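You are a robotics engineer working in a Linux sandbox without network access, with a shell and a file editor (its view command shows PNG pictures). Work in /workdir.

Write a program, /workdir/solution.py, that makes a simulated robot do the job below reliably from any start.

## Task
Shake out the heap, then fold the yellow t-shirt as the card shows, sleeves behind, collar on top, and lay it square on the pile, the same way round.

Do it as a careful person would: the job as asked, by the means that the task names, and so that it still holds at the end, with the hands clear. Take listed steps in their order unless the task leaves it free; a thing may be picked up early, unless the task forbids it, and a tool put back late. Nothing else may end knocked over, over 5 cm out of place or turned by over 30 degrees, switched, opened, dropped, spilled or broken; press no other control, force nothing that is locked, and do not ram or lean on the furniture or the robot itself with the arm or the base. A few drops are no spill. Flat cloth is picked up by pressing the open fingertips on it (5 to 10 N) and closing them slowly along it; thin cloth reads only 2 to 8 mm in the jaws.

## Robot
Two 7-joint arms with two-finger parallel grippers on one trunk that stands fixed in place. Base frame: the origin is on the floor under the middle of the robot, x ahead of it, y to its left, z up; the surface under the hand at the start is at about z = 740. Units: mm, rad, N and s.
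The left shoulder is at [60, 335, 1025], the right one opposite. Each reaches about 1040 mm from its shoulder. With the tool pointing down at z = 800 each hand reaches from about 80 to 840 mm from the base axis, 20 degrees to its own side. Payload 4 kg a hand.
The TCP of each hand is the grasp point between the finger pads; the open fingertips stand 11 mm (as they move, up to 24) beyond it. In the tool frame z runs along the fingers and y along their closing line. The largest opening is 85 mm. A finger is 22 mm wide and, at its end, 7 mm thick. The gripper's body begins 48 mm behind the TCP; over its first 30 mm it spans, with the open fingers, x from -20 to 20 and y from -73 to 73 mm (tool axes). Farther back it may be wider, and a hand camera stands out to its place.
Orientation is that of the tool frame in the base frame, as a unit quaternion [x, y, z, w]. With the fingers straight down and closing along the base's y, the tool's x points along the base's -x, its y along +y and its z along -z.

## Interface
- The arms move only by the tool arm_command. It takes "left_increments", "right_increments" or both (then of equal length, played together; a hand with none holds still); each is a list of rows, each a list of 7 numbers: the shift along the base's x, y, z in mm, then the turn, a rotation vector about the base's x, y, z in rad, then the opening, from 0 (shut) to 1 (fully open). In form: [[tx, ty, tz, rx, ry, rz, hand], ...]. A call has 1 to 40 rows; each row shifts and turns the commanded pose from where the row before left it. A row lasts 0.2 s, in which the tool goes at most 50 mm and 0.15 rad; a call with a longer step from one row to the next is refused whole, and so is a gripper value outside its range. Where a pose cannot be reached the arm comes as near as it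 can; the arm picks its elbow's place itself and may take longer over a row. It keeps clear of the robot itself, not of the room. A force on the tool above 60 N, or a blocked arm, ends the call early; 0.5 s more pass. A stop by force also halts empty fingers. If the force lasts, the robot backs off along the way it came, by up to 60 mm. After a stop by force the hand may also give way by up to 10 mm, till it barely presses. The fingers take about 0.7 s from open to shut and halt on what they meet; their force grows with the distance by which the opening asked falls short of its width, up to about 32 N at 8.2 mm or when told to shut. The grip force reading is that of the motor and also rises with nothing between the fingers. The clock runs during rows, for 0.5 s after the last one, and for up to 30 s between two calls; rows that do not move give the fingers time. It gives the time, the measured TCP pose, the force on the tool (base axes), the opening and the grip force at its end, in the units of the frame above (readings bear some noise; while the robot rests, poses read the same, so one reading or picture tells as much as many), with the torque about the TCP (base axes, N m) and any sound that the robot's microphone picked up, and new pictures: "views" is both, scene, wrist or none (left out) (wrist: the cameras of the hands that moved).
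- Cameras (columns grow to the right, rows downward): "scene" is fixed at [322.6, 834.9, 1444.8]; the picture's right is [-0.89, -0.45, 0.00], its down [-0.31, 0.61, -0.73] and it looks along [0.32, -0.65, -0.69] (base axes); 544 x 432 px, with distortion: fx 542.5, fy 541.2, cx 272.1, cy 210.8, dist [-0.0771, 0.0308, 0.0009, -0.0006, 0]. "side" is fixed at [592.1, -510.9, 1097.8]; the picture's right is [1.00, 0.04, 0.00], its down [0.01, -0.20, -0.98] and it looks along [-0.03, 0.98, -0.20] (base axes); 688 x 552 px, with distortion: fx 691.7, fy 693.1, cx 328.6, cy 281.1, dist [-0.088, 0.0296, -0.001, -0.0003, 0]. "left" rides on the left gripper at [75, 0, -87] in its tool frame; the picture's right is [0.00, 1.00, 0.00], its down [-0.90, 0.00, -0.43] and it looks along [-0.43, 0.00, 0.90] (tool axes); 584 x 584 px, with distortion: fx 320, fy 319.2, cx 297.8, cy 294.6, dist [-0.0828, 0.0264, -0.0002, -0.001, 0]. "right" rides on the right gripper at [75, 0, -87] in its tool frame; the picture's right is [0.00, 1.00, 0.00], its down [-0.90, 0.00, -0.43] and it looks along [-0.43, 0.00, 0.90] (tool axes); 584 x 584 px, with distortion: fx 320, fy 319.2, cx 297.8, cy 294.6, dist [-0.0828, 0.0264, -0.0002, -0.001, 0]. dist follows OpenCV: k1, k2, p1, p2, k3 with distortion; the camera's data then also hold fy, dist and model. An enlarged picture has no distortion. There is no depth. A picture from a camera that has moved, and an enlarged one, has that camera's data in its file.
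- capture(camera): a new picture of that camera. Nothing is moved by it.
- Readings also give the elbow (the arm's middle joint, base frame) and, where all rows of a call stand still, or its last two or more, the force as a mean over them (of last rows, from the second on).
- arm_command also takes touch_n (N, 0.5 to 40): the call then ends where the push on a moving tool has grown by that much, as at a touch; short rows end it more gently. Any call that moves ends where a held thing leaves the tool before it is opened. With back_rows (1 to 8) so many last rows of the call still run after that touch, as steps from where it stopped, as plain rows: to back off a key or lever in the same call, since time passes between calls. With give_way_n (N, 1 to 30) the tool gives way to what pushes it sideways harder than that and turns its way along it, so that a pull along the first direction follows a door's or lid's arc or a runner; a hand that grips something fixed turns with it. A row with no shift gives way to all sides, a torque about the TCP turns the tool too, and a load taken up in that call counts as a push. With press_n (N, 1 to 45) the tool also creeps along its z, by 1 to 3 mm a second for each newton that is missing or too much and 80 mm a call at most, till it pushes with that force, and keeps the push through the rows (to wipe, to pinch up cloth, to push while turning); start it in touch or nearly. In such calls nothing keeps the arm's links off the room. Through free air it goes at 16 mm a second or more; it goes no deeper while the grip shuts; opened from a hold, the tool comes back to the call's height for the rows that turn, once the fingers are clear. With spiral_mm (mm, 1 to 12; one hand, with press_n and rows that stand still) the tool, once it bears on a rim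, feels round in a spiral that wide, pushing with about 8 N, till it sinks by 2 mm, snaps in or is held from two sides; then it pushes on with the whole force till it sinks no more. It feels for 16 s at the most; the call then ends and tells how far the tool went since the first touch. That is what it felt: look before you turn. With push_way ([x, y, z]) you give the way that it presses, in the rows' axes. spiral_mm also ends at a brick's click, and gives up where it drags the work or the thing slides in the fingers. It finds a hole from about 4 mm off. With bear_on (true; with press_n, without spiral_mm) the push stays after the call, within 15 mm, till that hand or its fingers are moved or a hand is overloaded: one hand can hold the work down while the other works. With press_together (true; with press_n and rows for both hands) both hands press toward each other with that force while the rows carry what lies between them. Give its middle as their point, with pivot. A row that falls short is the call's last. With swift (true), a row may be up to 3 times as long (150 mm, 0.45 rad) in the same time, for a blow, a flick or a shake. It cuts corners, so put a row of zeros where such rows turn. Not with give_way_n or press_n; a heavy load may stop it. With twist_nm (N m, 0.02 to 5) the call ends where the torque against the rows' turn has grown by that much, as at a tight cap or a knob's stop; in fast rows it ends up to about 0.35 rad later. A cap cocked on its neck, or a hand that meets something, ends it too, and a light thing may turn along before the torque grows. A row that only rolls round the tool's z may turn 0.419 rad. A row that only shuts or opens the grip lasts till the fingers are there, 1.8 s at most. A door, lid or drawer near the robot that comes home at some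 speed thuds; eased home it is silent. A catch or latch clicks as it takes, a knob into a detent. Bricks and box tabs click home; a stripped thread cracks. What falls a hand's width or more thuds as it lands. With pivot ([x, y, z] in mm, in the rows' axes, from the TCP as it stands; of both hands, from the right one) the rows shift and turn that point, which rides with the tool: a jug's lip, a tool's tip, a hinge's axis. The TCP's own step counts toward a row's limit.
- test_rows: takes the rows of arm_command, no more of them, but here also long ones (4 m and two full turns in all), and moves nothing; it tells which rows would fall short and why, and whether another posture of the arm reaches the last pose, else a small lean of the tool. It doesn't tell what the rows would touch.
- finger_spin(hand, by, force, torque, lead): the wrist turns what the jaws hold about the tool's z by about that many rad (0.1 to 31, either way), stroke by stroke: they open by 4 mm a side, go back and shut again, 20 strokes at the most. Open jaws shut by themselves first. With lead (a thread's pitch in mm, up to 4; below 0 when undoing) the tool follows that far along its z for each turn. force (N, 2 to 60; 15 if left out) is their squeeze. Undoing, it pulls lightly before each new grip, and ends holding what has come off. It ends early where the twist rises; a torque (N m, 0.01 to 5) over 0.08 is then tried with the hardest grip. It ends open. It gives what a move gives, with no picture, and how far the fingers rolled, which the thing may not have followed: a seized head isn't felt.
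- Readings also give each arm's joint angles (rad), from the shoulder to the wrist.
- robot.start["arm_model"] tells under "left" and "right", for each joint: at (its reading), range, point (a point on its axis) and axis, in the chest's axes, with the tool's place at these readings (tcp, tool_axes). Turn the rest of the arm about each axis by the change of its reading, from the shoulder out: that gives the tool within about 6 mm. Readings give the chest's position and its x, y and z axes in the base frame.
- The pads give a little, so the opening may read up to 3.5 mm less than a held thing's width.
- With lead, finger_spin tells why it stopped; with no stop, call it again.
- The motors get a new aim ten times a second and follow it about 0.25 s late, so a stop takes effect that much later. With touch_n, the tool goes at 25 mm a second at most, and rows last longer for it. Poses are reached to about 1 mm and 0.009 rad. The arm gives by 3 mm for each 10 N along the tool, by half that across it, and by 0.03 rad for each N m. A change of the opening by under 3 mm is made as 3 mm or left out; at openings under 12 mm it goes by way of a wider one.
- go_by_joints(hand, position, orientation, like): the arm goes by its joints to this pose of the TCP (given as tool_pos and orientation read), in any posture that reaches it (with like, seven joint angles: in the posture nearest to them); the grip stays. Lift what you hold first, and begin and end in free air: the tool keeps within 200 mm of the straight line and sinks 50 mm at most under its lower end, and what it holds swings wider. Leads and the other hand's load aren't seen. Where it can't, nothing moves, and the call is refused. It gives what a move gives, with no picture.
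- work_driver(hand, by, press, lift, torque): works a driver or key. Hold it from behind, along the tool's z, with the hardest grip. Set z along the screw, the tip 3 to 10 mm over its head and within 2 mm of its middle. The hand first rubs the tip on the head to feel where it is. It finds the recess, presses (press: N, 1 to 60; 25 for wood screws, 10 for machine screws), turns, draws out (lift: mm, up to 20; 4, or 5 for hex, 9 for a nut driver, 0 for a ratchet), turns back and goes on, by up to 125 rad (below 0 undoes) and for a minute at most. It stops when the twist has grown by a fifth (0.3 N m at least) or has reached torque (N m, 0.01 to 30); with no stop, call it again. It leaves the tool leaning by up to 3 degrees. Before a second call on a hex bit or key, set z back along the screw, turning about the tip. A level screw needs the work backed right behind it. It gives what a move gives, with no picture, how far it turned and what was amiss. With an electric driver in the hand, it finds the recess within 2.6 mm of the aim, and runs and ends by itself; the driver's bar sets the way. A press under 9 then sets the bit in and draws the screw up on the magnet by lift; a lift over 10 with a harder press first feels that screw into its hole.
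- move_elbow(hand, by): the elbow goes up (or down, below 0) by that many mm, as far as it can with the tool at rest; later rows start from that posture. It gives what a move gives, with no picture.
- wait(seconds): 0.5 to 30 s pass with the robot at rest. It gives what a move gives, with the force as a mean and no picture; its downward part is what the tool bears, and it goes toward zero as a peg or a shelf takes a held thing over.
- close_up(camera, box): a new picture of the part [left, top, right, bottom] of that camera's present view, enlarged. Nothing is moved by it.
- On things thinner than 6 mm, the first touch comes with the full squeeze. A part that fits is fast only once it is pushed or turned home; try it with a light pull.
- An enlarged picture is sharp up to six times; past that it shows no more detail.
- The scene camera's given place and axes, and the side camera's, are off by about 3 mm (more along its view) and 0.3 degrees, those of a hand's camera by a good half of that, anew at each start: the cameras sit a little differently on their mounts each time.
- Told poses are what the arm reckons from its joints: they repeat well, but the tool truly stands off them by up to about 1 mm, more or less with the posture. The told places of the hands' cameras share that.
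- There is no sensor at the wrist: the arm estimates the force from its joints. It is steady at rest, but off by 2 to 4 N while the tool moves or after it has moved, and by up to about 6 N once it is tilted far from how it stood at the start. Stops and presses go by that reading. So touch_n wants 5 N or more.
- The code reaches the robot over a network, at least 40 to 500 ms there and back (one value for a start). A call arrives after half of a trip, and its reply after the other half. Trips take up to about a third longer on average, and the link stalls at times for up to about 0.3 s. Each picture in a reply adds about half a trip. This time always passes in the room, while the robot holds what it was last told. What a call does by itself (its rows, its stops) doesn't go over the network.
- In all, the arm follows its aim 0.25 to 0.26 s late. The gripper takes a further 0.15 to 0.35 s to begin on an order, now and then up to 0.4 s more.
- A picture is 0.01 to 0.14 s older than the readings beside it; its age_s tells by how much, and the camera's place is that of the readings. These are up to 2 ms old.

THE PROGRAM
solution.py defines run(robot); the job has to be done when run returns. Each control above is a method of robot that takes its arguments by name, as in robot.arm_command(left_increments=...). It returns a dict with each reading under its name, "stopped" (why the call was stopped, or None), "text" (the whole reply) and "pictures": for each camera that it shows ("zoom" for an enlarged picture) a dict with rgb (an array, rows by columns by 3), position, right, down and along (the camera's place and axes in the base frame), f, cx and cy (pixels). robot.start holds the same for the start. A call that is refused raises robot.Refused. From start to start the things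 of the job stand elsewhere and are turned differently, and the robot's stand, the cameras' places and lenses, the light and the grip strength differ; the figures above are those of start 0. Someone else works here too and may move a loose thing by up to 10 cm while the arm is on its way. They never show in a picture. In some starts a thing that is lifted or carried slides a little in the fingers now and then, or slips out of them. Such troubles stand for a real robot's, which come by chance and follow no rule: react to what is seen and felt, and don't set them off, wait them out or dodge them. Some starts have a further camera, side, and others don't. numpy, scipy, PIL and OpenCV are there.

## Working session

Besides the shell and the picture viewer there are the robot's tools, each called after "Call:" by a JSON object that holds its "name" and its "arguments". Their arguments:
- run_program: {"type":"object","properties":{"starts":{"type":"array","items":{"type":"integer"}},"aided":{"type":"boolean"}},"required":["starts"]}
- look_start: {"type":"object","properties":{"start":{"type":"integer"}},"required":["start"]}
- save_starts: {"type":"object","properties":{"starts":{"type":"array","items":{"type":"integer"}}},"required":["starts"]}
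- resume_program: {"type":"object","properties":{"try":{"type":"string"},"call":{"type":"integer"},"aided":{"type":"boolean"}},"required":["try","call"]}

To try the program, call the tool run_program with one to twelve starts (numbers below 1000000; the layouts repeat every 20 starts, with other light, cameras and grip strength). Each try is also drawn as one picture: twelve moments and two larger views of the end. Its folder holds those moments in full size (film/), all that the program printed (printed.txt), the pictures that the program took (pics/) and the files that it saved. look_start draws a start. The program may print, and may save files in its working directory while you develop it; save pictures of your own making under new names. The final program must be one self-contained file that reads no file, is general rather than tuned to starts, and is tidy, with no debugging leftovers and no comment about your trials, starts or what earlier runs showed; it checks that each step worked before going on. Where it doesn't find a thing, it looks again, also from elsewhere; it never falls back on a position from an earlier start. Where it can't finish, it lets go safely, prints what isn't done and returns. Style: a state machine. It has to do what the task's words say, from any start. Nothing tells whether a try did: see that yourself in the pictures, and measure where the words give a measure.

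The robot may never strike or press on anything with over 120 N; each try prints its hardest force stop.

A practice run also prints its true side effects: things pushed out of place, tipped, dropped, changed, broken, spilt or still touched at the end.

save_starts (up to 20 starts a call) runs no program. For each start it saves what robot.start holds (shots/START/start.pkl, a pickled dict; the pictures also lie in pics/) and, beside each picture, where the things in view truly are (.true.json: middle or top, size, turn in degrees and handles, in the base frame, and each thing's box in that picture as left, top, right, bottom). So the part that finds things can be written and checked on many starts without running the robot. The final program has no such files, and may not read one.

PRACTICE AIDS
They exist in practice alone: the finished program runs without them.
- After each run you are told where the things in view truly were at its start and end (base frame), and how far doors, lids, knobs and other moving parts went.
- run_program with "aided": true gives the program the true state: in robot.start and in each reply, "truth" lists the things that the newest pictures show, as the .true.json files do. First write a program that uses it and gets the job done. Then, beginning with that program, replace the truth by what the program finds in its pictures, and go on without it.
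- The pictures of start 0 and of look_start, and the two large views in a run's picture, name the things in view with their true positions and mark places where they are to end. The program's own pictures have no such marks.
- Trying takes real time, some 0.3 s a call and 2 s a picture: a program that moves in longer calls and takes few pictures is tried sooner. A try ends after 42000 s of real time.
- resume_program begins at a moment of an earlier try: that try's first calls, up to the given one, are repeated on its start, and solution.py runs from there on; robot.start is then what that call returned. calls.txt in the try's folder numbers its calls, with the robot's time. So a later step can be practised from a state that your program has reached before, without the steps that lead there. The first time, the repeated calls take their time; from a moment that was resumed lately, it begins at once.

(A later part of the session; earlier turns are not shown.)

```bash
cd /workdir; cat src/d_job.py
```

```text
# --------------------------------------------------------------------- job

UPPER_HALF = np.arange(60.0, 221.0, 20.0)     # stations below the collar at which the width is read


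class State(enum.Enum):
    SURVEY = "find the pile, the card and the table's edge"
    ASSESS = "find the shirt"
    SHAKE = "shake out the heap"
    SPREAD = "lay the shirt flat, face down"
    RIGHT_SLEEVE = "fold the right side and sleeve in"
    LEFT_SLEEVE = "fold the left side and sleeve in"
    RIGHT_CORNER = "fold the hem's right corner in"
    LEFT_CORNER = "fold the hem's left corner in"
    FOLD_HEM = "fold the hem up to the collar"
    TURN_OVER = "turn the shirt over onto the pile"
    INSPECT = "check the shirt on the pile"
    STRAIGHTEN = "draw the shirt square on the pile"
    DONE = "done"


class GiveUp(Exception):
    """The job can't be finished."""


def both(frame, along, z, spacing, yaws, leans=((0.0, 0.0), (0.0, 0.0))):
    """Poses of the two hands side by side across the frame, the left one on its left."""
    return {hand: within_reach(hand, pose(frame.at(along, side * spacing / 2), z, yaw, lean))
            for hand, side, yaw, lean in zip(HANDS, (1, -1), yaws, leans)}


def at_height(points, z):
    return np.column_stack([points, np.full(len(points), z)])


class Job:
    MAX_VISITS = {State.SHAKE: 5, State.SPREAD: 8, State.TURN_OVER: 5, State.STRAIGHTEN: 3}
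    RIGHT_REST = pose((410, -120), 1060, 30, unit(30) * 10)
    TIP_GRIP = (50.0, 20.0)         # opening, and how far in from the edge the pinch is set
    HEM_GRIP, HEM_DIAGONAL = (40.0, 16.0), False
    CROSS_GRIP = (28.0, 10.0)
    SLEEVE_GRIP = (32.0, 10.0)
    CORNER_GRIP = (28.0, 8.0)
    STRIP_GRIP, STRIP_SPACING = (36.0, 13.0), 100.0
    PACKET_GRIP, PACKET_SPACING = (56.0, 16.0), 110.0
    NUDGE_GRIP = (36.0, 10.0)
    SHAKE_SPACING = 440.0
    SHAKE_PATH = ((165, 1175), (175, 1080), (310, 910), (450, 815), (570, 790))
    CARD_MARGIN = 10.0
    SPREAD_RELEASE = (4.0, 30.0)    # height, and sweep
    HALF_WIDTH = {-1: 86.0, 1: 84.0}
    SIDE_APEX = (0.42, 1.0)
    SIDE_RELEASE = 40.0
    SIDE_GIVE = 7.0
    CORNER_TURN, CORNER_OVER, CORNER_SHORT = 45.0, {-1: 18.0, 1: 10.0}, 16.0
    CORNER_RELEASE = (15.0, 26.0)
    HEM_FOLD, HEM_BEND = 216.0, 15.0
    HEM_KEEP = True
    HEM_RELEASE = (30.0, 34.0)
    PACKET_TILTS, PACKET_TOE = (-15.0, 20.0), 0.0
    PILE_LEAN = 30.0
    PILE_RELEASE = (26.0, 30.0, 4.0)

    def __init__(self, robot):
        self.robot = robot
        self.arms = Arms(robot)
        self.visits = dict.fromkeys(State, 0)
        self.pile = self.pile_top = self.card = self.edge = None
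        self.cloth = self.hem = self.top = self.look_again = None
        self.face_up = self.face_known = False

    def run(self):
        steps = {State.SURVEY: self.survey, State.ASSESS: self.assess, State.SHAKE: self.shake,
                 State.SPREAD: self.spread,
                 State.RIGHT_SLEEVE: partial(self.fold_sleeve, -1), State.LEFT_SLEEVE: partial(self.fold_sleeve, 1),
                 State.RIGHT_CORNER: partial(self.fold_corner, -1), State.LEFT_CORNER: partial(self.fold_corner, 1),
                 State.FOLD_HEM: self.fold_hem, State.TURN_OVER: self.turn_over,
                 State.INSPECT: self.inspect, State.STRAIGHTEN: self.straighten}
        state = State.SURVEY
        try:
            while state is not State.DONE:
                self.visits[state] += 1
                if self.visits[state] > self.MAX_VISITS.get(state, 16):
                    raise GiveUp("it was tried too often")
                try:
                    state = self.attempt(state, steps[state])
                except (Trouble, self.robot.Refused) as trouble:
                    print(f"Trouble in '{state.value}': {trouble}.")
                    self.put_down()
                    state = State.SURVEY if self.pile is None else State.ASSESS
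        except GiveUp as reason:
            self.put_down()
            print(f"Not done: {state.value}, and what follows it: {reason}.")

    def attempt(self, state, step):
        """Do a step and tell the next; a missed pinch is tried again after a new look."""
        try:
            return step()
        except Missed as missed:
            print(f"Missed in '{state.value}': {missed}.")
            if state in (State.SHAKE, State.SPREAD) or self.arms.misses > 3:
                return State.ASSESS
            self.look_again()
            return state

    def grip(self, usual):
        """Opening and inset of a pinch; each miss makes them larger."""
        return np.add(usual, np.multiply((6, 9), self.arms.misses % 4))

    # ---- looking

    def look(self, centre=(550.0, 390.0), height=1200.0, level=TABLE + 2):
        """The shirt, seen by the left hand's camera from above that point."""
        self.look_again = partial(self.look, centre, height, level)
        views = [(np.array(centre), height), (np.array([560.0, 600.0]), 1200.0),
                 (np.array([520.0, 150.0]), 1200.0)]
        cloth = None
        for point, z in views:
            over = within_reach("left", pose(point - [58, 0], z, 0, (8, 0)))
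            self.arms.move(Way({"left": over, "right": self.RIGHT_REST}, opening=FULL_OPENING))
            cloth = Plan(self.arms.picture("left"), level).shirt()
            if cloth is not None:
                low, high = cloth.outline.min(0) - 40, cloth.outline.max(0) + 40
                corners = list(itertools.product(*zip(low, high)))
                cloth = Plan(self.arms.picture("left", at_height(corners, level)), level).shirt()
            if cloth is not None:
                self.cloth = cloth
                return cloth
        raise GiveUp("the shirt isn't to be seen on the table")

    def view_pile(self, point):
        """An enlarged picture of the pile's place from above that point."""
        over = within_reach("right", pose(point - [58, 0], 1130, 0, (8, 0)))
        self.arms.move(Way({"right": over}, opening=FULL_OPENING))
        corners = [self.pile.at(along, across) for along in (-170, 170) for across in (-170, 170)]
        return self.arms.picture("right", at_height(corners, self.pile_top))

    def find_pile(self):
        """Place, direction and height of the top shirt, from two views a step apart."""
        self.pile_top = self.pile_top or TABLE + 50
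        for point in ((400, -80), (560, -200), (620, 20)):
            over = within_reach("right", pose(point, 1120, 0, (10, 0)))
            self.arms.move(Way({"right": over}, opening=FULL_OPENING))
            top = Plan(self.arms.picture("right"), self.pile_top).pile_top()
            if top is None:
                continue
            self.pile = top.box(0)
            pictures = [self.view_pile(self.pile.origin + [0, step]) for step in (-130, 0)]
            tops = [Plan(picture, self.pile_top).pile_top() for picture in pictures]
            if None in tops:
                continue
            eyes = [np.asarray(picture["position"]) for picture in pictures]
            rays = [(top.middle - eye[:2]) / (eye[2] - self.pile_top) for top, eye in zip(tops, eyes)]
            self.pile_top += (tops[0].middle[1] - tops[1].middle[1]) / (rays[0][1] - rays[1][1])
            top = Plan(pictures[1], self.pile_top).pile_top()
            self.pile_top += 9      # the outline lies below the rounded top
            boxes = [top.box(about) for about in (0, 90, 180, 270)]
            self.pile = max((box for box in boxes if box.length > box.width), key=top.neckline)
            return
        self.pile = None
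        raise GiveUp("the pile isn't to be seen")

    def level_at(self, point):
        return self.pile_top if self.pile.distance(point) < 30 else TABLE

    def free_depth(self, low, high):
        """The x up to which the table is free between these values of y."""
        near = self.card[(self.card[:, 1] > low) & (self.card[:, 1] < high)]
        return near[:, 0].min(initial=850.0)

    def flat_place(self):
        """Where the hem is to lie: clear of card and pile, within reach, and the collar on the table."""
        board = Box(self.pile.origin, self.pile.angle, 255, 255)
        best = (math.inf, None)
        for angle, y in itertools.product(range(-20, 21, 2), range(300, 521, 10)):
            line = Frame(np.array([self.edge + 16.0, y]), angle)
            line.origin[1] -= 220 * line.ahead[1]
            along, across = line.local(self.card)
            room = along[abs(across) < SHIRT_WIDTH / 2 + 12].min(initial=math.inf) - self.CARD_MARGIN
            hem = Frame(line.at(min(room, SHIRT_LENGTH)), angle)
            tips = np.array([hem.at(SLEEVE_TIP[0] - SHIRT_LENGTH, side * SLEEVE_TIP[1]) for side in (-1, 1)])
            right_side = [tips[0], hem.at(-280, -210), *(hem.at(-s, -SHIRT_WIDTH / 2) for s in (0, 80, 160))]
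            reach = norm(hem.at(-15, -60) - SHOULDERS["right"][:2])
            overhang = self.edge - hem.at(-SHIRT_LENGTH)[0]
            cost = (0.5 * max(overhang + 15, 0) + max(overhang - 25, 0)
                    + 0.8 * max(self.edge + 40 - tips[:, 0].min(), 0)
                    + 10 * max(25 - board.distance(right_side).min(), 0)
                    + 0.3 * max(reach - 910, 0) + 10 * max(reach - 980, 0) + 0.6 * abs(angle) + 0.02 * y)
            if cost < best[0]:
                best = (cost, hem)
        return best[1]

    def find_top(self, hem):
        """The middle of the flat shirt's top edge, pointing down to the hem."""
        stations = np.arange(-230.0, -39.0, 10.0)
        slope, offset = np.polyfit(stations, self.cloth.sides(hem, stations).mean(1), 1)
        axis = Frame(hem.at(0, offset), hem.angle + math.degrees(math.atan(slope)))
        along, across = axis.local(self.cloth.outline)
        points = [self.cloth.outline[np.argmin(np.where(abs(across - side * 55) < 35, along, 0))]
                  for side in (-1, 1)]
        neck = np.mean(points, 0)
        if neck[0] < self.edge + 2:
            return Frame(axis.at(-SHIRT_LENGTH + 5), axis.angle)
        return Frame(neck, heading(axis.at(-60) - neck))

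    def lies_flat(self, hem):
        """Whether the shirt lies fully open, its hem away from the robot."""
        if abs(wrap(hem.angle)) > 30:
            return False
        top = self.find_top(hem)
        length = top.local(hem.origin)[0]
        body = self.cloth.sides(top, np.arange(210.0, length - 30, 10.0))
        across = top.local(self.cloth.outline)[1]
        return (length > SHIRT_LENGTH - 50 and np.ptp(body, axis=1).min() > SHIRT_WIDTH - 30
                and min(across.max(), -across.min()) > SHIRT_WIDTH / 2 - 5)

    def shows_front(self, hem):
        """Whether the open shirt's deep front neckline is on top."""
        cloth, toward_top = self.cloth, Frame(hem.origin, hem.angle + 180)
        neck = hem.at(-SHIRT_LENGTH)
        if neck[0] < self.edge - 15:
            # A collar that droops over the table's edge shows only from the robot's side.
            self.arms.move(Way({"left": within_reach("left", pose((262, neck[1] + 30), 1000, 135))}))
            cloth = Plan(self.arms.picture("left"), TABLE + 2).shirt() or cloth
        return cloth.neckline(toward_top) > 0.52

    # ---- moving cloth

    def put_down(self):
        """Lay whatever is still held on the free part of the table, and lift the hands."""
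        arms = self.arms
        for _ in range(3):
            try:
                held = [hand for hand in HANDS if arms.holds(hand)]
                idle = [hand for hand in HANDS if hand not in held]
                if idle:
                    arms.move(Way(arms.offset(idle), opening=40),
                              Way({h: arms.offset([h], up=max(900 - arms.pose[h][2], 0))[h] for h in idle}))
                if held:
                    self.lay_loose(held)
                return
            except (Trouble, self.robot.Refused) as trouble:
                print(f"Trouble in putting the shirt down: {trouble}.")

    def lay_loose(self, held):
        arms = self.arms
        middle = np.mean([arms.pose[hand][:3] for hand in held], 0)
        if middle[2] > TABLE + 80 or self.pile.distance(middle[:2]) < 30:
            if len(held) == 1:
                aside = self.RIGHT_REST if held == ["left"] else pose((420, 700), 1100, 0)
                arms.move(Way({"right" if held == ["left"] else "left": aside}))
            arms.move(*(Way(arms.offset(held, place - middle[:2], z - middle[2]))
                        for place, z in ((middle[:2], 1150), (np.array([520, 230]), 1150),
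                                         (np.array([520, 470]), TABLE + 40))))
        arms.let_go(held, 50)

    def shake_between(self, poses):
        """Flick what hangs from both hands to and fro."""
        back = {hand: shifted(target, (-70, 0)) for hand, target in poses.items()}
        self.arms.move(*(Way(p, step=140) for p in (poses, back, back, poses, poses, back, back, poses, poses)),
                       swift=True)
        self.arms.check_hold(HANDS)

    def arc(self, goals, height, count):
        """Ways along an arch of that height from where the hands are."""
        ways = []
        for part in np.linspace(0, 1, count + 1)[1:]:
            share = 0.3 * (1 - math.cos(math.pi * part)) + 0.4 * part
            lift = height * math.sin(math.pi * part)
            start = self.arms.pose
            ways.append(Way({hand: within_reach(hand, shifted(start[hand] + (goal - start[hand]) * share, up=lift))
                             for hand, goal in goals.items()}))
        return ways

    def sideways_line(self, y):
        """A line along the table's free strip, with the left hand to go on its far side."""
        middle = min((self.edge + self.free_depth(170, 520)) / 2 - 12, 535)
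        return Frame(np.array([middle, y]), -90)

    # ---- states

    def survey(self):
        self.arms.move(Way({"left": pose((492, 400), 1200, 0, (8, 0)), "right": self.RIGHT_REST},
                           opening=FULL_OPENING))
        plan = Plan(self.arms.picture("left"), TABLE)
        self.edge = plan.table_edge()
        self.card = plan.card()
        if self.card is None:
            self.card = np.empty((0, 2))
        self.find_pile()
        if abs(wrap(self.pile.angle)) > 60:
            raise GiveUp("the pile points a way that the hands can't lay a shirt")
        return State.ASSESS

    def assess(self):
        cloth = self.look()
        hem = self.hem = cloth.hem()
        if hem is None:
            return State.SHAKE
        extent = -hem.local(cloth.outline)[0].min()
        short = extent < SHIRT_LENGTH - 80 and hem.at(-extent)[0] > self.edge + 10
        if not self.face_known:
            # A top that has flopped over and shows the front lies on the shirt's back.
            self.face_up = cloth.neckline(hem) < 0.4 if short else self.shows_front(hem)
        if self.face_up or short or not self.lies_flat(hem):
            return State.SPREAD
        self.top = self.find_top(hem)
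        return State.RIGHT_SLEEVE

    def shake(self):
        arms = self.arms
        self.face_known = False
        pairs = self.cloth.corner_pairs()
        if not pairs:
            raise GiveUp("the heap shows no corners to take it by")
        corners = sorted(pairs[(self.visits[State.SHAKE] - 1) // 2 % len(pairs)], key=lambda p: -p[1])
        line = heading(corners[0] - corners[1])
        yaw = line if line < 150 else line - 180
        opening, inset = self.grip(self.TIP_GRIP)
        points = [corners[0] - unit(line) * inset, corners[1] + unit(line) * inset]
        targets = {hand: pinch_pose(hand, point, self.level_at(point), yaw)
                   for hand, point in zip(HANDS, points)}
        arms.pinch(targets, opening, clearance=135)
        yaws = np.array([yaw + 90 - line, np.clip(targets["right"][3], -90, 100)])
        front = Frame(np.array([520.0, 380.0]), 0)
        spacing, high = min(norm(points[0] - points[1]) + 80, 400), 1185
        arms.move(Way(arms.offset(HANDS, up=50), step=25), Way(both(front, 0, high, spacing, yaws)))
        slack = arms.tension()
        while spacing < self.SHAKE_SPACING and arms.tension() - slack < 4.0:
            spacing = min(spacing + 50, self.SHAKE_SPACING)
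            arms.move(Way(both(front, 0, high, spacing, yaws)))
        if arms.tension() - slack >= 4.0:
            spacing -= 25
        self.shake_between(both(front, 0, high, spacing, yaws))
        line = self.sideways_line(0)
        leans = (unit(0) * 20, unit(75) * 36)
        turned = yaws - [85, 0]
        arms.move(Way(both(Frame(line.at(-300), -45), 0, high, spacing, yaws - [45, 0], ((0, 0), leans[1]))),
                  *(Way(both(line, -y, z, np.interp(z, (790, 910, 1080), (320, spacing - 20, spacing)), turned, leans))
                    for y, z in self.SHAKE_PATH))
        arms.let_go(HANDS, 60)
        return State.ASSESS

    def spread(self):
        arms, hem = self.arms, self.hem
        self.face_known = False
        place = self.flat_place()
        # Which hand takes which corner decides the face that comes to lie on top.
        crossed = self.face_up
        line = hem.angle + (-90 if crossed else 90)
        direct = abs(wrap(line - 90)) < 115
        if not direct:
            crossed, line = not crossed, line + 180
        line = 90 + wrap(line - 90)
        opening, inset = self.grip(self.CROSS_GRIP if crossed else self.HEM_GRIP)
        sides = np.array([-1, 1] if crossed else [1, -1])
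        if crossed or self.HEM_DIAGONAL:
            # A pinch across the very corner turns over without leaving a band along the hem.
            outline = self.cloth.rounded(4)
            outward = [unit(hem.angle + side * 45) for side in sides]
            points = [outline[np.argmax(outline @ way)] - way * inset for way in outward]
            askew = sides * 45
            yaws = line - 180 * (line + askew > 165)
            held = (inset + opening / 2) * 0.7
            spacing = min(SHIRT_WIDTH - 1.41 * (inset + opening / 4), norm(points[0] - points[1]) + 10)
        else:
            yaws = np.full(2, line if line < 135 else line - 180)
            points = self.cloth.grip_points(hem, inset, np.ptp(self.cloth.sides(hem, [-25])) - 44)
            askew = np.array([0, 40 if line > 135 else 0])
            held = inset + opening / 2
            spacing = norm(points[0] - points[1])
            spacing += np.clip(SHIRT_WIDTH - 48 - spacing, -4, 12)
        targets = {hand: pinch_pose(hand, point, TABLE, yaw)
                   for hand, point, yaw in zip(HANDS, points, yaws + askew)}
        arms.pinch(targets, opening)
        yaws = yaws + 90 - line
        start_yaws = np.array([targets[hand][3] for hand in HANDS])
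        front = Frame(np.array([480.0, 370.0]), 0)
        halfway = Frame((np.mean(points, 0) + [520, 370]) / 2, 0.4 * (line - 90))
        arms.move(Way(arms.offset(HANDS, up=40), step=20),
                  Way(both(halfway, 0, 930, spacing, 0.4 * start_yaws + 0.6 * yaws, ((0, 0), unit(60) * 20))),
                  Way(both(front, 0, 1220, spacing, yaws)))
        self.shake_between(both(front, 0, 1220, spacing, yaws))
        if not direct:
            line = self.sideways_line(230)
            arms.move(*(Way(both(line, along, z, spacing, yaws - 90))
                        for along, z in ((-200, 1210), (-260, 1120), (-230, 950), (0, TABLE + 25))))
            arms.let_go(HANDS, opening)
            self.face_up, self.face_known = self.face_up != crossed, True
            return State.ASSESS
        height, sweep = self.SPREAD_RELEASE
        behind = Frame(place.at((self.edge - 55 - place.origin[0]) / place.ahead[0]), 0)
        yaws_there, leans = yaws + place.angle, (place.ahead * 20, (0, 0))
        end = Way(both(place, -held, TABLE + height + 8, spacing, yaws_there, leans), step=25)
        arms.move(Way(both(behind, 0, 1200, spacing, yaws)), Way(both(behind, 0, 1050, spacing, yaws)),
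                  Way(both(place, -held - 60, 800, spacing, yaws_there, leans), step=110), end, swift=True)
        arms.check_hold(HANDS)
        arms.let_go(HANDS, opening, place.ahead * (sweep if crossed else 0))
        return State.ASSESS

    def fold_sleeve(self, side):
        """Carry that side's sleeve across; the side follows it most of the way to the hem."""
        arms, top = self.arms, self.top
        out = top.left * side
        opening, inset = self.grip(self.SLEEVE_GRIP)
        board = Box(self.pile.origin, self.pile.angle, 250, 250)
        outline = self.cloth.rounded(10)
        outline = outline[(top.local(outline)[0] < 200) & (outline[:, 0] > self.edge + 25)]
        point = outline[np.argmax(outline @ out)] - out * inset
        while board.distance(point + out * opening / 2) < 18:
            point -= out * 3
        arms.pinch({"left": pinch_pose("left", point, TABLE, top.angle)}, opening)
        seam = side * np.median(self.cloth.sides(top, np.arange(200.0, 251.0, 10.0))[:, max(side, 0)])
        fold = np.clip(seam - SHIRT_WIDTH / 2, -25, 25) + self.HALF_WIDTH[side]
        radius = side * top.local(point)[1] - fold - self.SIDE_GIVE
        share, rise = self.SIDE_APEX
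        path = ((0.3 * share, 0.65 * rise * radius), (share, rise * radius), (1, self.SIDE_RELEASE))
        arms.move(*(Way({"left": pose(point - out * 2 * radius * part, TABLE + z, top.angle)}, step=28)
                    for part, z in path))
        arms.check_hold(["left"])
        arms.let_go(["left"], opening)
        return self.check_sleeve(side)

    def check_sleeve(self, side):
        if side < 0:
            right = -np.median(self.look().sides(self.top, UPPER_HALF)[:, 0])
            if abs(right - FOLDED_WIDTH / 2) > 45:
                raise Trouble("the right side didn't fold in")
            return State.LEFT_SLEEVE
        self.look_at_strip()
        if abs(self.strip_width() - FOLDED_WIDTH) > 60:
            raise Trouble("the left side didn't fold in")
        return State.RIGHT_CORNER

    def look_at_strip(self):
        """Look again, and centre the frame on the upper half of the folded strip."""
        slope, shift = np.polyfit(UPPER_HALF, self.look().sides(self.top, UPPER_HALF).mean(1), 1)
        self.top = Frame(self.top.at(0, shift), self.top.angle + math.degrees(math.atan(slope)))

    def strip_width(self):
        return float(np.median(np.ptp(self.cloth.sides(self.top, UPPER_HALF), axis=1)))

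    def fold_corner(self, side):
        arms, top = self.arms, self.top
        following = State.LEFT_CORNER if side < 0 else State.FOLD_HEM
        out = top.left * side
        outline = self.cloth.rounded(6)
        outline = outline[top.local(outline)[0] > 280]
        tip = outline[np.argmax(outline @ (out + 0.2 * top.ahead))]
        width, reach = self.strip_width(), side * top.local(tip)[1]
        if reach < width / 2 + 10:
            return following
        opening, inset = self.grip(self.CORNER_GRIP)
        arms.pinch({"left": pinch_pose("left", tip - out * inset, TABLE, top.angle, 28)}, opening)
        length = self.cloth.ends(top, 0, 40)[1]
        across = width - min(reach + 20, SHIRT_WIDTH / 2) + inset + opening / 2 + 2 - self.CORNER_OVER[side]
        height, sweep = self.CORNER_RELEASE
        goal = pose(top.at(length - self.CORNER_SHORT, side * across), TABLE + height,
                    top.angle + side * self.CORNER_TURN, top.ahead * 22 + out * 35)
        arms.move(*self.arc({"left": goal}, 48, 8))
        arms.let_go(["left"], opening, -out * sweep)
        self.look_at_strip()
        return following

    def fold_hem(self):
        arms, top = self.arms, self.top
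        opening, inset = self.grip(self.STRIP_GRIP)
        points = self.cloth.grip_points(top, inset, self.STRIP_SPACING)
        targets = {hand: pinch_pose(hand, point, TABLE + 3, top.angle + 90, tilt)
                   for hand, point, tilt in zip(HANDS, points, (-15, 30))}
        arms.pinch(targets, opening)
        height, sweep = self.HEM_RELEASE
        goals = {}
        for (hand, target), side in zip(targets.items(), (1, -1)):
            held_at = top.local(np.mean(points, 0))[0] - opening / 2
            place = top.at(2 * self.HEM_FOLD - held_at + self.HEM_BEND, side * (self.STRIP_SPACING / 2 - 1))
            yaw = 2 * (top.angle + 90) - target[3]
            tilt = target[4:] @ unit(target[3]) if self.HEM_KEEP else {1: -15, -1: 25}[side]
            goals[hand] = within_reach(hand, pose(place, TABLE + height, yaw, unit(yaw) * tilt))
        arms.move(*self.arc(goals, 130, 12))
        arms.check_hold(HANDS)
        arms.let_go(HANDS, opening, top.ahead * -sweep)
        self.look(top.at(FOLDED_LENGTH / 2), 1130, TABLE + 14)
        return State.TURN_OVER

    def turn_over(self):
        arms, top = self.arms, self.top
        self.find_pile()
        opening, inset = self.PACKET_GRIP
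        points = self.cloth.grip_points(top, inset, self.PACKET_SPACING)
        targets = {hand: pinch_pose(hand, point, TABLE + 8, top.angle + 90, tilt)
                   for hand, point, tilt in zip(HANDS, points, self.PACKET_TILTS)}
        arms.move(Way({"right": self.RIGHT_REST}))
        arms.pinch(targets, opening, thickness=1.0 if arms.misses else 4.0)
        tilts = np.array([target[4:] @ top.left for target in targets.values()])
        grip = Frame(np.mean(points, 0), top.angle)
        skew = top.local(points[0])[0] - top.local(points[1])[0]
        held = inset + opening / 2
        hanging = FOLDED_LENGTH + 10 - held
        pile, high = self.pile, self.pile_top + hanging + 35

        def over(frame, along, z, flipped):
            toe = np.array([-1, 1]) * self.PACKET_TOE * min(flipped + 1, 1)
            leans = [frame.left * tilt + frame.ahead * self.PILE_LEAN * max(flipped, 0) for tilt in tilts + toe]
            poses = both(frame, along, z, self.PACKET_SPACING, [frame.angle + 90] * 2, leans)
            # Each hand keeps its own distance from the collar, so that the shirt hangs plumb.
            turn = math.pi / 2 * flipped
            return {hand: shifted(poses[hand], frame.ahead * -math.sin(turn) * side * skew / 2,
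                                  math.cos(turn) * side * skew / 2) for hand, side in zip(HANDS, (1, -1))}

        far = pile.length / 2 + 22
        arms.move(Way(over(grip, -8, TABLE + 45, -1), step=18), Way(over(grip, -50, TABLE + 140, -0.5)),
                  Way(over(grip, -70, high, 0)), Way(over(pile, far, high, 0), step=35))
        arms.check_hold(HANDS)
        self.hovering()
        height, sweep, rise = self.PILE_RELEASE
        low = self.pile_top + hanging
        first, last = far - 40, held - 116
        ways = [Way(over(pile, far, low, 0), step=20), Way(over(pile, first, low - 6, 0), step=20)]
        for part in np.linspace(0, 1, 8)[1:]:
            ways.append(Way(over(pile, first + (last - first) * part,
                                 low - 6 + (self.pile_top + height - low + 6) * part, part)))
        arms.move(*ways)
        arms.check_hold(HANDS)
        arms.let_go(HANDS, opening, pile.ahead * -sweep, rise)
        return State.INSPECT

    def hovering(self):
        pass

    def look_on_pile(self):
        self.look_again = self.look_on_pile
        self.arms.move(Way({"left": pose((450, 420), 1050, 45)}, opening=FULL_OPENING))
        self.cloth = Plan(self.view_pile(self.pile.origin), self.pile_top + 16).shirt()
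        if self.cloth is None:
            raise Trouble("the shirt isn't on the pile")
        return self.cloth

    def inspect(self):
        cloth = self.look_on_pile()
        box = cloth.box(self.pile.angle)
        along, across = self.pile.local(box.origin)
        print(f"On the pile: {box.width:.0f} x {box.length:.0f}, at {along:.0f}, {across:.0f},"
              f" turn {wrap(box.angle - self.pile.angle):.0f}; neck {cloth.neckline(self.pile):.2f}.")
        return State.DONE

    def straighten(self):
        """Take the shirt by its fold and draw it to the pile's middle."""
        arms, pile = self.arms, self.pile
        box = self.cloth.box(pile.angle)
        opening, inset = self.grip(self.NUDGE_GRIP)
        points = self.cloth.grip_points(Frame(box.origin, box.angle + 180), inset, self.PACKET_SPACING)[::-1]
        targets = {hand: pinch_pose(hand, point, self.pile_top + 10, box.angle + 90, tilt)
                   for hand, point, tilt in zip(HANDS, points, self.PACKET_TILTS)}
        arms.pinch(targets, opening)
        turn = wrap(pile.angle - box.angle)
        goals = {hand: pose(pile.at(*box.local(target[:2])), arms.pose[hand][2] + 10, target[3] + turn, target[4:])
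                 for hand, target in targets.items()}
        arms.move(Way(arms.offset(HANDS, up=10), step=10), Way(goals, step=6), Way(goals))
        arms.let_go(HANDS, opening, pile.ahead * -16, 4)
        return State.INSPECT


def run(robot):
    Job(robot).run()
```

```bash
cd /workdir; cat src/b_vision.py; cat dev/exp8.py dev/exp_base.py dev/build.sh
```

```text
# ------------------------------------------------------------------ vision

PLAN_ORIGIN = np.array([150.0, -350.0])     # plan views: rows are x, columns y, 1 mm each
PLAN_SHAPE = (850, 1350)


def project(picture, points):
    offset = np.asarray(points, np.float32) - np.float32(picture["position"])
    depth = np.maximum(offset @ np.float32(picture["along"]), 1.0)
    u = offset @ np.float32(picture["right"]) / depth
    v = offset @ np.float32(picture["down"]) / depth
    if picture.get("dist") is not None:
        k1, k2, p1, p2 = (float(k) for k in picture["dist"][:4])
        r2 = np.minimum(u * u + v * v, 3.0)
        gain = 1 + k1 * r2 + k2 * r2 * r2
        u, v = (u * gain + 2 * p1 * u * v + p2 * (r2 + 2 * u * u),
                v * gain + p1 * (r2 + 2 * v * v) + 2 * p2 * u * v)
    pixels = [picture["f"] * u + picture["cx"], picture.get("fy", picture["f"]) * v + picture["cy"]]
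    return np.stack(pixels, -1).astype(np.float32)


def largest_patch(mask):
    """The mask's largest patch, without specks and holes."""
    mask = cv2.morphologyEx(mask.astype(np.uint8), cv2.MORPH_OPEN, np.ones((3, 3), np.uint8))
    contours, _ = cv2.findContours(mask, cv2.RETR_EXTERNAL, cv2.CHAIN_APPROX_NONE)
    patch = np.zeros_like(mask)
    if contours:
        cv2.drawContours(patch, [max(contours, key=cv2.contourArea)], -1, 1, -1)
    return patch


def outline_of(mask):
    contours, _ = cv2.findContours(mask, cv2.RETR_EXTERNAL, cv2.CHAIN_APPROX_NONE)
    return max(contours, key=len)[:, 0, ::-1] + PLAN_ORIGIN


def disc(radius):
    return cv2.getStructuringElement(cv2.MORPH_ELLIPSE, (2 * radius + 1,) * 2)


class Plan:
    """A picture redrawn as seen from straight above, true to scale at one height."""

    def __init__(self, picture, height):
        rows, columns = np.indices(PLAN_SHAPE, np.float32)
        points = np.dstack([rows + PLAN_ORIGIN[0], columns + PLAN_ORIGIN[1], rows * 0 + height])
        self.rgb = cv2.remap(np.float32(picture["rgb"]), project(picture, points), None,
                             cv2.INTER_LINEAR)
        red, green, blue = np.moveaxis(cv2.GaussianBlur(self.rgb, (0, 0), 1.3), -1, 0)
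        self.brightness = (red + green + blue) / 3
        self.hue = (green - blue) / np.maximum(red - blue, 10)
        self.warmth = (red - blue) / np.maximum(np.maximum(red, blue), 20)
        self.warm = (self.warmth > 0.3) & (red > 25)

    def wood(self, channel):
        return float(np.percentile(channel[self.warm], 25)) if self.warm.any() else 0.5

    def shirt(self):
        """The yellow cloth, told from the browner table by its hue."""
        wood = self.wood(self.hue)
        yellow = self.hue[self.warm & (self.hue > wood + 0.12)]
        if len(yellow) < 4000:
            return None
        mask = largest_patch(self.warm & (self.hue > (wood + 0.02 + np.median(yellow)) / 2))
        return Cloth(mask, self.rgb) if mask.sum() > 8000 else None

    def pile_top(self):
        mask = largest_patch((self.warmth < -0.25) & (self.brightness > 20))
        return Cloth(mask, self.rgb) if mask.sum() > 15000 else None

    def card(self):
        """Outline points of the white card; those nearest the robot are its foot."""
        pale = (abs(self.warmth) < 0.6 * self.wood(self.warmth))
        pale &= self.brightness > 1.3 * self.wood(self.brightness)
        pale[:int(600 - PLAN_ORIGIN[0])] = False
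        mask = largest_patch(cv2.morphologyEx(pale.astype(np.uint8), cv2.MORPH_CLOSE, disc(3)))
        return outline_of(mask)[::4] if mask.sum() > 1500 else None

    def table_edge(self):
        """The x of the table's near edge: the strongest step that runs all along y."""
        first, last = (int(x - PLAN_ORIGIN[0]) for x in (270, 440))
        columns = slice(int(150 - PLAN_ORIGIN[1]), int(750 - PLAN_ORIGIN[1]))
        colour = np.dstack([self.hue * 3, self.warmth, np.log(self.brightness + 5)])
        colour = ndimage.uniform_filter1d(colour[first - 2:last + 2, columns], 15, axis=1)
        steps = np.median(np.linalg.norm(colour[4:] - colour[:-4], axis=2), axis=1)
        return PLAN_ORIGIN[0] + first + float(np.argmax(steps))


class Cloth:
    """The silhouette of a garment in a plan view, and what can be read from it."""

    def __init__(self, mask, rgb):
        self.mask, self.rgb = mask, rgb
        self.outline = outline_of(mask)
        self.points = np.argwhere(mask[::4, ::4]) * 4 + PLAN_ORIGIN
        self.middle = self.points.mean(0)
        self.area = float(mask.sum())

    def rounded(self, radius):
        """The outline without tips too slim for a fingertip."""
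        return outline_of(largest_patch(cv2.morphologyEx(self.mask, cv2.MORPH_OPEN, disc(radius))))

    def sides(self, frame, stations):
        """Rows of the right and the left edge at these distances along the frame."""
        along, across = frame.local(self.outline)
        slices = [across[abs(along - station) < 3] for station in stations]
        return np.array([(s.min(), s.max()) if len(s) else (0.0, 0.0) for s in slices])

    def ends(self, frame, across, band=9.0):
        """The rear and the front edge on the line that far to the left of the frame."""
        along, lateral = frame.local(self.outline)
        near = along[abs(lateral - across) < band]
        near = near if len(near) else along
        return np.median(near[near < near.min() + 12]), np.median(near[near > near.max() - 12])

    def grip_points(self, frame, inset, spacing):
        """A left and a right point on the front edge, about its middle."""
        middle = self.sides(frame, [self.ends(frame, 0, 50)[1] - 28]).mean()
        return [frame.at(self.ends(frame, across)[1] - inset, across)
                for across in (middle + spacing / 2, middle - spacing / 2)]

    def box(self, about):
        """The smallest rectangle round the garment, pointing nearest to that angle."""
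        centre, size, angle = cv2.minAreaRect(np.float32(self.outline))
        quarters = round(wrap(about - angle) / 90)
        length, width = size[::-1] if quarters % 2 else size
        return Box(np.array(centre), wrap(angle + 90 * quarters), length, width)

    def corner_pairs(self):
        """Pairs of corners that stick out, the widest apart first."""
        outline = self.rounded(5)
        hull = cv2.convexHull(np.float32(outline))
        corners = cv2.approxPolyDP(hull, 8, True)[:, 0].astype(float)
        pairs = sorted(itertools.combinations(corners, 2), key=lambda p: -norm(p[0] - p[1]))
        return [pair for pair in pairs if norm(pair[0] - pair[1]) > 150]

    def hem(self):
        """The middle of the hem, facing out, if the shirt's lower part lies open."""
        depth, best = 120.0, (0.0, None)
        for angle in range(0, 360, 2):
            frame = Frame(self.middle, angle)
            along, across = frame.local(self.points)
            front = np.percentile(along, 99) + 2
            across = across[along > front - depth]
            middle = np.percentile(across, [3, 97]).mean()
            inside = np.count_nonzero(abs(across - middle) < SHIRT_WIDTH / 2)
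            overlap = inside / (SHIRT_WIDTH * depth / 16 + len(across) - inside)
            if overlap > best[0]:
                best = (overlap, Frame(frame.at(front, middle), angle))
        overlap, frame = best
        if overlap < 0.86:
            return None
        stations = np.arange(-120.0, 121.0, 20.0)
        slope, front = np.polyfit(stations, [self.ends(frame, s)[1] for s in stations], 1)
        middle = self.sides(frame, [front - 35]).mean()
        return Frame(frame.at(front, middle), wrap(frame.angle - math.degrees(math.atan(slope))))

    def neckline(self, frame):
        """How clearly (0 to 1) a front neckline shows that opens along the frame, on its line."""
        low, high = (np.int32(f(self.outline, 0) - PLAN_ORIGIN) for f in (np.min, np.max))
        window = np.s_[low[0]:high[0] + 1, low[1]:high[1] + 1]
        light = np.log(self.rgb[window][..., :2].sum(-1) + 8)
        inner = cv2.erode(self.mask, disc(4))[window]
        xx, xy, yy = (ndimage.gaussian_filter(light, 1.6, order=o) for o in ((2, 0), (1, 1), (0, 2)))
        grain = np.median(abs(xx + yy)[inner > 0])
        seams = {}
        for angle in round(frame.angle) + np.arange(110, 251, 5):
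            c, s = unit(angle)
            dark = (c * c * xx + 2 * c * s * xy + s * s * yy) / grain
            seams[angle] = np.pad(ndimage.maximum_filter(np.clip(dark / 3 - 0.5, 0, 1) * inner, 5), 80)
        height, width = light.shape
        centres = np.dstack(np.indices(light.shape)) + low + PLAN_ORIGIN
        near_line = abs(frame.local(centres)[1]) < 45
        best = 0.0
        for radius in (52, 56, 60, 64, 68):
            arc = []
            for angle, seam in seams.items():
                row, column = np.int32(np.round(unit(angle) * radius)) + 80
                arc.append(seam[row:row + height, column:column + width][near_line])
            thirds = [part.mean(0) for part in np.array_split(np.array(arc), 3)]
            best = max(best, float(np.min(thirds, 0).max(initial=0)))
        return best


NARROW=dict(PACKET_SPACING=84,PACKET_TILTS=(-18,30)); DIAG=dict(HEM_DIAGONAL=True,HEM_GRIP=(32,12))
VAR={ # layout: overrides
 0:dict(NUDGE=(0,15,0)),
 2:dict(**NARROW,**DIAG,NUDGE=(-15,0,0)),
 4:dict(PACKET_TOE=12),
 7:dict(PACKET_GRIP=(46,14),**DIAG,RESPREAD=True),
 8:dict(PACKET_GRIP=(46,14),**NARROW,HEM_KEEP=False,NUDGE=(12,0,0)),
 12:dict(PACKET_GRIP=(64,18),PACKET_SPACING=120,PILE_RELEASE=(26,36,4),**DIAG,RESPREAD=True),
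 1:dict(HEM_KEEP=False,STRIP_SPACING=112,NUDGE=(0,0,6)),
 5:dict(PACKET_GRIP=(46,14),PACKET_TOE=15,NUDGE=(0,-15,0)),
 9:dict(HALF_WIDTH={-1:82,1:80}),
 11:dict(**NARROW,PACKET_GRIP=(56,10),STRIP_SPACING=88),
 18:dict(PACKET_GRIP=(50,22),PILE_LEAN=42,PILE_RELEASE=(22,30,4)),
 19:dict(HALF_WIDTH={-1:90,1:86}),
}
class Exp(Job):
    MAX_VISITS={State.SHAKE:2,State.SPREAD:3,State.LEFT_SLEEVE:4,State.TURN_OVER:3}
    NUDGE=(0,0,0); RESPREAD=False; nudged=False
    def __init__(self,robot):
        Job.__init__(self,robot); A=self.arms; p0,l0=A.pinch,A.let_go
        def pinch(t,o,**kw):
            say('     targets',{h:np.round(v).astype(int).tolist() for h,v in t.items()}); return p0(t,o,**kw)
        def let_go(*a,**kw):
            if self.visits[State.FOLD_HEM]: self.snap('left','side')
            return l0(*a,**kw)
        A.pinch,A.let_go=pinch,let_go
    def snap(self,*cams):
        for c in cams:
            try: self.robot.capture(camera=c)
            except self.robot.Refused: pass
    def edges(self): return self.cloth.sides(self.top,np.arange(40.,421,40)).round().astype(int).T.tolist()
    def survey(self):
        s=Job.survey(self); k=which(self.pile); v=VAR.get(k,{}); say('     layout',k,v)
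        for a,b in v.items(): setattr(self,a,b)
        say('     pile',rr(self.pile),round(self.pile_top,1),'edge',self.edge,'place',rr(self.flat_place())); return s
    def assess(self):
        if self.visits[State.FOLD_HEM]: self.look(); raise GiveUp('exp end')
        s=Job.assess(self); say('     assess',s.name,'hem',rr(self.hem),'face_up',self.face_up,'top',rr(self.top))
        return s
    def fold_sleeve(self,side):
        say('     side',side,'top',rr(self.top),self.edges()); s=Job.fold_sleeve(self,side)
        if side>0 and self.RESPREAD: self.RESPREAD=False; say('     respread',self.edges()); return State.SPREAD
        return s
    def fold_corner(self,side):
        say('     corner',side,'top',rr(self.top),self.edges()); return Job.fold_corner(self,side)
    def fold_hem(self):
        say('     strip top',rr(self.top),self.edges())
        s=Job.fold_hem(self); say('     packet',rr(self.cloth.box(self.top.angle))); return s
    def hovering(self):
        say('     pile',rr(self.pile),round(self.pile_top,1)); self.snap('left','scene','side')
    def inspect(self):
        Job.inspect(self); self.view_pile(self.pile.origin+[0,-90])
        if self.nudged: return State.DONE
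        self.nudged=True; return State.STRAIGHTEN
    def straighten(self):
        p=self.pile; a,c,t=self.NUDGE; self.pile=Box(p.at(a,c),p.angle+t,p.length,p.width)
        try: return Job.straighten(self)
        finally: self.pile=p
_nk=Cloth.neckline
def _neckline(self,frame):
    v=_nk(self,frame); say('     neckline',round(v,2),round(frame.angle)); return v
Cloth.neckline=_neckline
def run(robot):
    j=Exp(Spy(robot)); j.robot.job=j
    try: j.run()
    except Exception: say(traceback.format_exc()); print('CRASH',traceback.format_exc()[-60:])


# ======== development layer (not part of the final program)
import time, pickle, sys, traceback
_T0=time.time(); _LOG=open('log.txt','w')
def say(*a): print(*a,file=_LOG,flush=True)
PILES= {0: (511.0, -29.0, -2.0), 1: (505.0, -7.0, 11.0), 2: (613.0, -4.0, 10.0), 3: (615.0, -6.0, -17.0), 4: (536.0, -6.0, -7.0), 5: (559.0, -3.0, 3.0), 6: (596.0, -9.0, 17.0), 7: (606.0, -1.0, 24.0), 8: (575.0, -2.0, -9.0), 9: (626.0, -36.0, 3.0), 10: (632.0, -5.0, 14.0), 11: (600.0, -15.0, 16.0), 12: (507.0, -3.0, 5.0), 13: (526.0, -3.0, 15.0), 14: (575.0, -8.0, -20.0), 15: (593.0, -19.0, 15.0), 16: (594.0, -1.0, -8.0), 17: (609.0, -15.0, 2.0), 18: (607.0, -14.0, 7.0), 19: (552.0, -5.0, -7.0)}
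def which(p): return min(PILES,key=lambda k:norm(np.subtract(PILES[k],(*p.origin,p.angle))*[1,1,2]))
def _where():
    f=sys._getframe(2); names=[]
    while f:
        n=f.f_code.co_name
        if n not in('send','move','run','attempt','<genexpr>','<listcomp>','<module>','picture','run_exp') and 'self' in f.f_locals and type(f.f_locals['self']).__name__ in('Job','Arms','Exp') and n not in names: names.append(n)
        f=f.f_back
    return '.'.join(names[::-1])
class Spy:
    def __init__(s,r): s.r=r; s.start=r.start; s.Refused=r.Refused; s.n=0; s.calls=0; s.last=r.start; s.job=None
    def __getattr__(s,n): return getattr(s.r,n)
    def arm_command(s,**kw):
        l=s.last=s.r.arm_command(**kw); s.calls+=1
        def tip(h):
            z=Rotation.from_quat(l[h+'_orientation']).apply(UP); return np.round(np.array(l[h+'_tool_pos'])+22*z).astype(int).tolist()
        say(f"[{_where()}] #{s.calls} t={l['time_s']:.0f} real={time.time()-_T0:.0f}",*[f"{h[0]}:{tip(h)} F{np.round(l[h+'_wrist_force']).astype(int).tolist()} w{l[h+'_grip_width']:.1f} g{l[h+'_grip_force']:.0f}" for h in HANDS if h+'_increments' in kw])
        if s.job is not None and 'press_n' not in kw:
            for h in HANDS:
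                if h+'_increments' in kw and len(kw[h+'_increments'])<40:
                    P=s.job.arms.pose[h]; e=norm(np.array(tip(h))-P[:3]); a=(Rotation.from_quat(l[h+'_orientation'])*rotation_of(P).inv()).magnitude()
                    if e>11 or a>.06: say('     ! off',h,round(e),round(a,2),np.round(P).astype(int).tolist(),l[h+'_joint angles'])
        for ln in l['text'].split('\n'):
            if ln and not ln.startswith(('time_s','left_','right_','chest','left joints','right joints')): say('     >',ln[:300])
        return l
    def wait(s,seconds): s.calls+=1; say('     wait'); return s.r.wait(seconds=seconds)
    def keep(s,r,key,name):
        s.n+=1; s.calls+=1; nm=f'{s.n:02d}_{name}'
        with open(nm+'.pkl','wb') as f: pickle.dump({**r['pictures'][key],'truth':r.get('truth')},f)
        for t in r.get('truth') or []:
            if 'yellow' in t['name'] and key=='zoom' and 'survey' not in name: say('     truth',nm,{k:(np.round(v).astype(int).tolist() if isinstance(v,list) else v) for k,v in t.items() if k in('top_z','own_corners','neck','lies_open','corners')})
        return r
    def capture(s,camera): return s.keep(s.r.capture(camera=camera),camera,_where().split('.')[0]+'_'+camera)
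    def close_up(s,camera,box): return s.keep(s.r.close_up(camera=camera,box=box),'zoom',_where().split('.')[0]+'_'+camera+'zoom')
def rr(f): return None if f is None else (np.round(f.origin).astype(int).tolist(),round(float(f.angle),1))+((round(f.length),round(f.width)) if isinstance(f,Box) else ())
#!/bin/bash
cd /workdir; cat src/a_head.py src/b_vision.py src/c_arms.py src/d_job.py > ${OUT:-solution.py}
if [ -n "$1" ]; then cat dev/exp_base.py dev/$1.py >> ${OUT:-solution.py}; fi
```

```bash
cd /workdir; ls dev runs | head -150; grep -n "def " src_011/d_job.py; sed -n '/def fold_side/,/def turn_over/p;/def fold_corner/,/def fold_hem/p' src_011/d_job.py | head -150
```

```text
dev:
build.sh
cam.py
dry3.py
exp5.py
exp6.py
exp7.py
exp8.py
exp_base.py
exp_t.py
fake.py
fake2.py
lg.py
lib0.py
lib1.py
lib2.py
mk_layouts.py
mont.py
ov.py
p1.py
p2.py
p3.py
raw.py
sheet.py
sol.py
st.py
t_hang.py
t_hang2.py
t_place.py
t_seg.py
t_side.py
t_strip.py
t_track.py
t_vis.py
v.py
w.py

runs:
002_start0
003_start0
003_start1
003_start12
003_start2
003_start5
003_start6
004_start0
004_start10
004_start12
004_start14
004_start15
004_start16
004_start17
004_start2
004_start5
004_start6
004_start8
004_start9
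005_start1
005_start12
005_start14
005_start16
005_start19
005_start2
005_start4
005_start5
005_start6
005_start7
005_start8
005_start9
006_start1
006_start12
006_start14
006_start16
006_start19
006_start2
006_start4
006_start5
006_start6
006_start7
006_start8
006_start9
007_start14
008_start2
009_start0
009_start12
009_start14
009_start15
009_start16
009_start2
009_start3
009_start4
009_start6
009_start7
009_start8
009_start9
011_start21
011_start22
011_start23
011_start24
011_start26
011_start27
011_start29
011_start33
011_start34
011_start36
011_start37
011_start39
012_start40
012_start41
012_start42
012_start44
012_start45
012_start47
012_start48
012_start49
012_start51
012_start52
012_start58
012_start59
20:def both(frame, along, z, spacing, yaws, leans=((0.0, 0.0), (0.0, 0.0))):
26:def at_height(points, z):
57:    def __init__(self, robot):
65:    def run(self):
88:    def look(self, centre=(550.0, 390.0), height=1200.0, level=TABLE + 2):
106:    def view_pile(self, point):
113:    def find_pile(self):
138:    def level_at(self, point):
141:    def free_depth(self, low, high):
146:    def flat_place(self):
168:    def find_top(self, hem):
181:    def lies_flat(self, hem):
192:    def shows_front(self, hem):
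204:    def put_down(self):
220:    def lay_loose(self, held):
232:    def shake_between(self, poses):
239:    def arc(self, goals, height, count):
250:    def sideways_line(self, y):
257:    def survey(self):
270:    def assess(self):
285:    def shake(self):
320:    def spread(self):
379:    def fold_sleeve(self, side):
407:    def fold_sides(self):
420:    def strip_width(self):
428:    def fold_corner(self, side, half_width):
448:    def fold_corners(self):
455:    def fold_hem(self):
481:    def turn_over(self):
497:        def over(frame, along, z, flipped):
518:    def hovering(self):
521:    def inspect(self):
534:def run(robot):
    def fold_sides(self):
        for side in (-1, 1):
            if self.CORNER_FIRST:
                self.fold_corner(side, self.HALF_WIDTH + 4)
            self.fold_sleeve(side)
            if side < 0:
                right = -np.median(self.look().sides(self.top, np.arange(60.0, 221.0, 20.0))[:, 0])
                if abs(right - FOLDED_WIDTH / 2) > 45:
                    raise Trouble("the right side didn't fold in")
        if abs(self.strip_width() - FOLDED_WIDTH) > 60:
            raise Trouble("the left side didn't fold in")
        return State.FOLD_CORNERS

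    def strip_width(self):
        """Look again, and centre the frame on the upper half of the folded strip."""
        stations = np.arange(60.0, 221.0, 20.0)
        sides = self.look().sides(self.top, stations)
        slope, shift = np.polyfit(stations, sides.mean(1), 1)
        self.top = Frame(self.top.at(0, shift), self.top.angle + math.degrees(math.atan(slope)))
        return float(np.median(np.ptp(sides, axis=1)))

    def fold_corner(self, side, half_width):
    def fold_corner(self, side, half_width):
        arms, top = self.arms, self.top
        arms, top = self.arms, self.top
        out = top.left * side
        out = top.left * side
        outline = self.cloth.rounded(6)
        outline = self.cloth.rounded(6)
        outline = outline[top.local(outline)[0] > 280]
        outline = outline[top.local(outline)[0] > 280]
        tip = outline[np.argmax(outline @ (out + 0.2 * top.ahead))]
        tip = outline[np.argmax(outline @ (out + 0.2 * top.ahead))]
        if side * top.local(tip)[1] < half_width + 8:
        if side * top.local(tip)[1] < half_width + 8:
            return
            return
        opening, inset = self.CORNER_GRIP
        opening, inset = self.CORNER_GRIP
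        if not arms.pinch({"left": pinch_pose("left", tip - out * inset, TABLE, top.angle, 28)}, opening):
        if not arms.pinch({"left": pinch_pose("left", tip - out * inset, TABLE, top.angle, 28)}, opening):
            arms.let_go(["left"], opening)
            arms.let_go(["left"], opening)
            return
            return
        length = self.cloth.ends(top, 0, 40)[1]
        length = self.cloth.ends(top, 0, 40)[1]
        across = 2 * half_width - SHIRT_WIDTH / 2 + inset + opening / 2 + 2 - self.CORNER_OVER
        across = 2 * half_width - SHIRT_WIDTH / 2 + inset + opening / 2 + 2 - self.CORNER_OVER
        height, sweep = self.CORNER_RELEASE
        height, sweep = self.CORNER_RELEASE
        goal = pose(top.at(length - self.CORNER_SHORT, side * across), TABLE + height,
        goal = pose(top.at(length - self.CORNER_SHORT, side * across), TABLE + height,
                    top.angle + side * self.CORNER_TURN, top.ahead * 22 + out * 35)
                    top.angle + side * self.CORNER_TURN, top.ahead * 22 + out * 35)
        arms.move(*self.arc({"left": goal}, 48, 8))
        arms.move(*self.arc({"left": goal}, 48, 8))
        arms.let_go(["left"], opening, -out * sweep)
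        arms.let_go(["left"], opening, -out * sweep)


    def fold_corners(self):
    def fold_corners(self):
        half_width = np.median(np.ptp(self.cloth.sides(self.top, np.arange(60.0, 221.0, 20.0)), axis=1)) / 2
        half_width = np.median(np.ptp(self.cloth.sides(self.top, np.arange(60.0, 221.0, 20.0)), axis=1)) / 2
        for side in (-1, 1):
        for side in (-1, 1):
            self.fold_corner(side, half_width)
            self.fold_corner(side, half_width)
        self.strip_width()
        self.strip_width()
        return State.FOLD_HEM
        return State.FOLD_HEM


    def fold_hem(self):
    def fold_hem(self):
        arms, cloth, top = self.arms, self.cloth, self.top
        opening, inset = self.STRIP_GRIP
        length = cloth.ends(top, 0, 60)[1]
        hands = self.HEM_HANDS
        if len(hands) == 2:
            points, tilts = cloth.grip_points(top, length - 25, inset, 28), (-15, 16)
        else:
            middle = cloth.sides(top, [length - 25]).mean()
            points, tilts = [top.at(cloth.ends(top, middle)[1] - inset, middle)], (0,)
        targets = {hand: pinch_pose(hand, point, TABLE + 3, top.angle + 90, tilt)
                   for hand, point, tilt in zip(hands, points, tilts)}
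        if not arms.pinch(targets, opening):
            raise Trouble("the hem wasn't caught")
        height, sweep = self.HEM_RELEASE
        held_at = top.local(np.mean(points, 0))[0] - opening / 2
        half = max(norm(points[0] - points[-1]) / 2 - 1, 0)
        goals = {hand: within_reach(hand, pose(top.at(2 * (FOLDED_LENGTH + 2) - held_at + self.HEM_BEND, side * half),
                                               TABLE + height, 2 * (top.angle + 90) - targets[hand][3], top.left * tilt))
                 for hand, side, tilt in zip(hands, (1, -1), tilts)}
        arms.move(*self.arc(goals, 130, 12))
        arms.check_hold(hands)
        arms.let_go(hands, opening, top.ahead * -sweep)
        self.packet = self.look(top.at(FOLDED_LENGTH / 2), 1130, TABLE + 14).box(top.angle)
        return State.TURN_OVER

    def turn_over(self):
```

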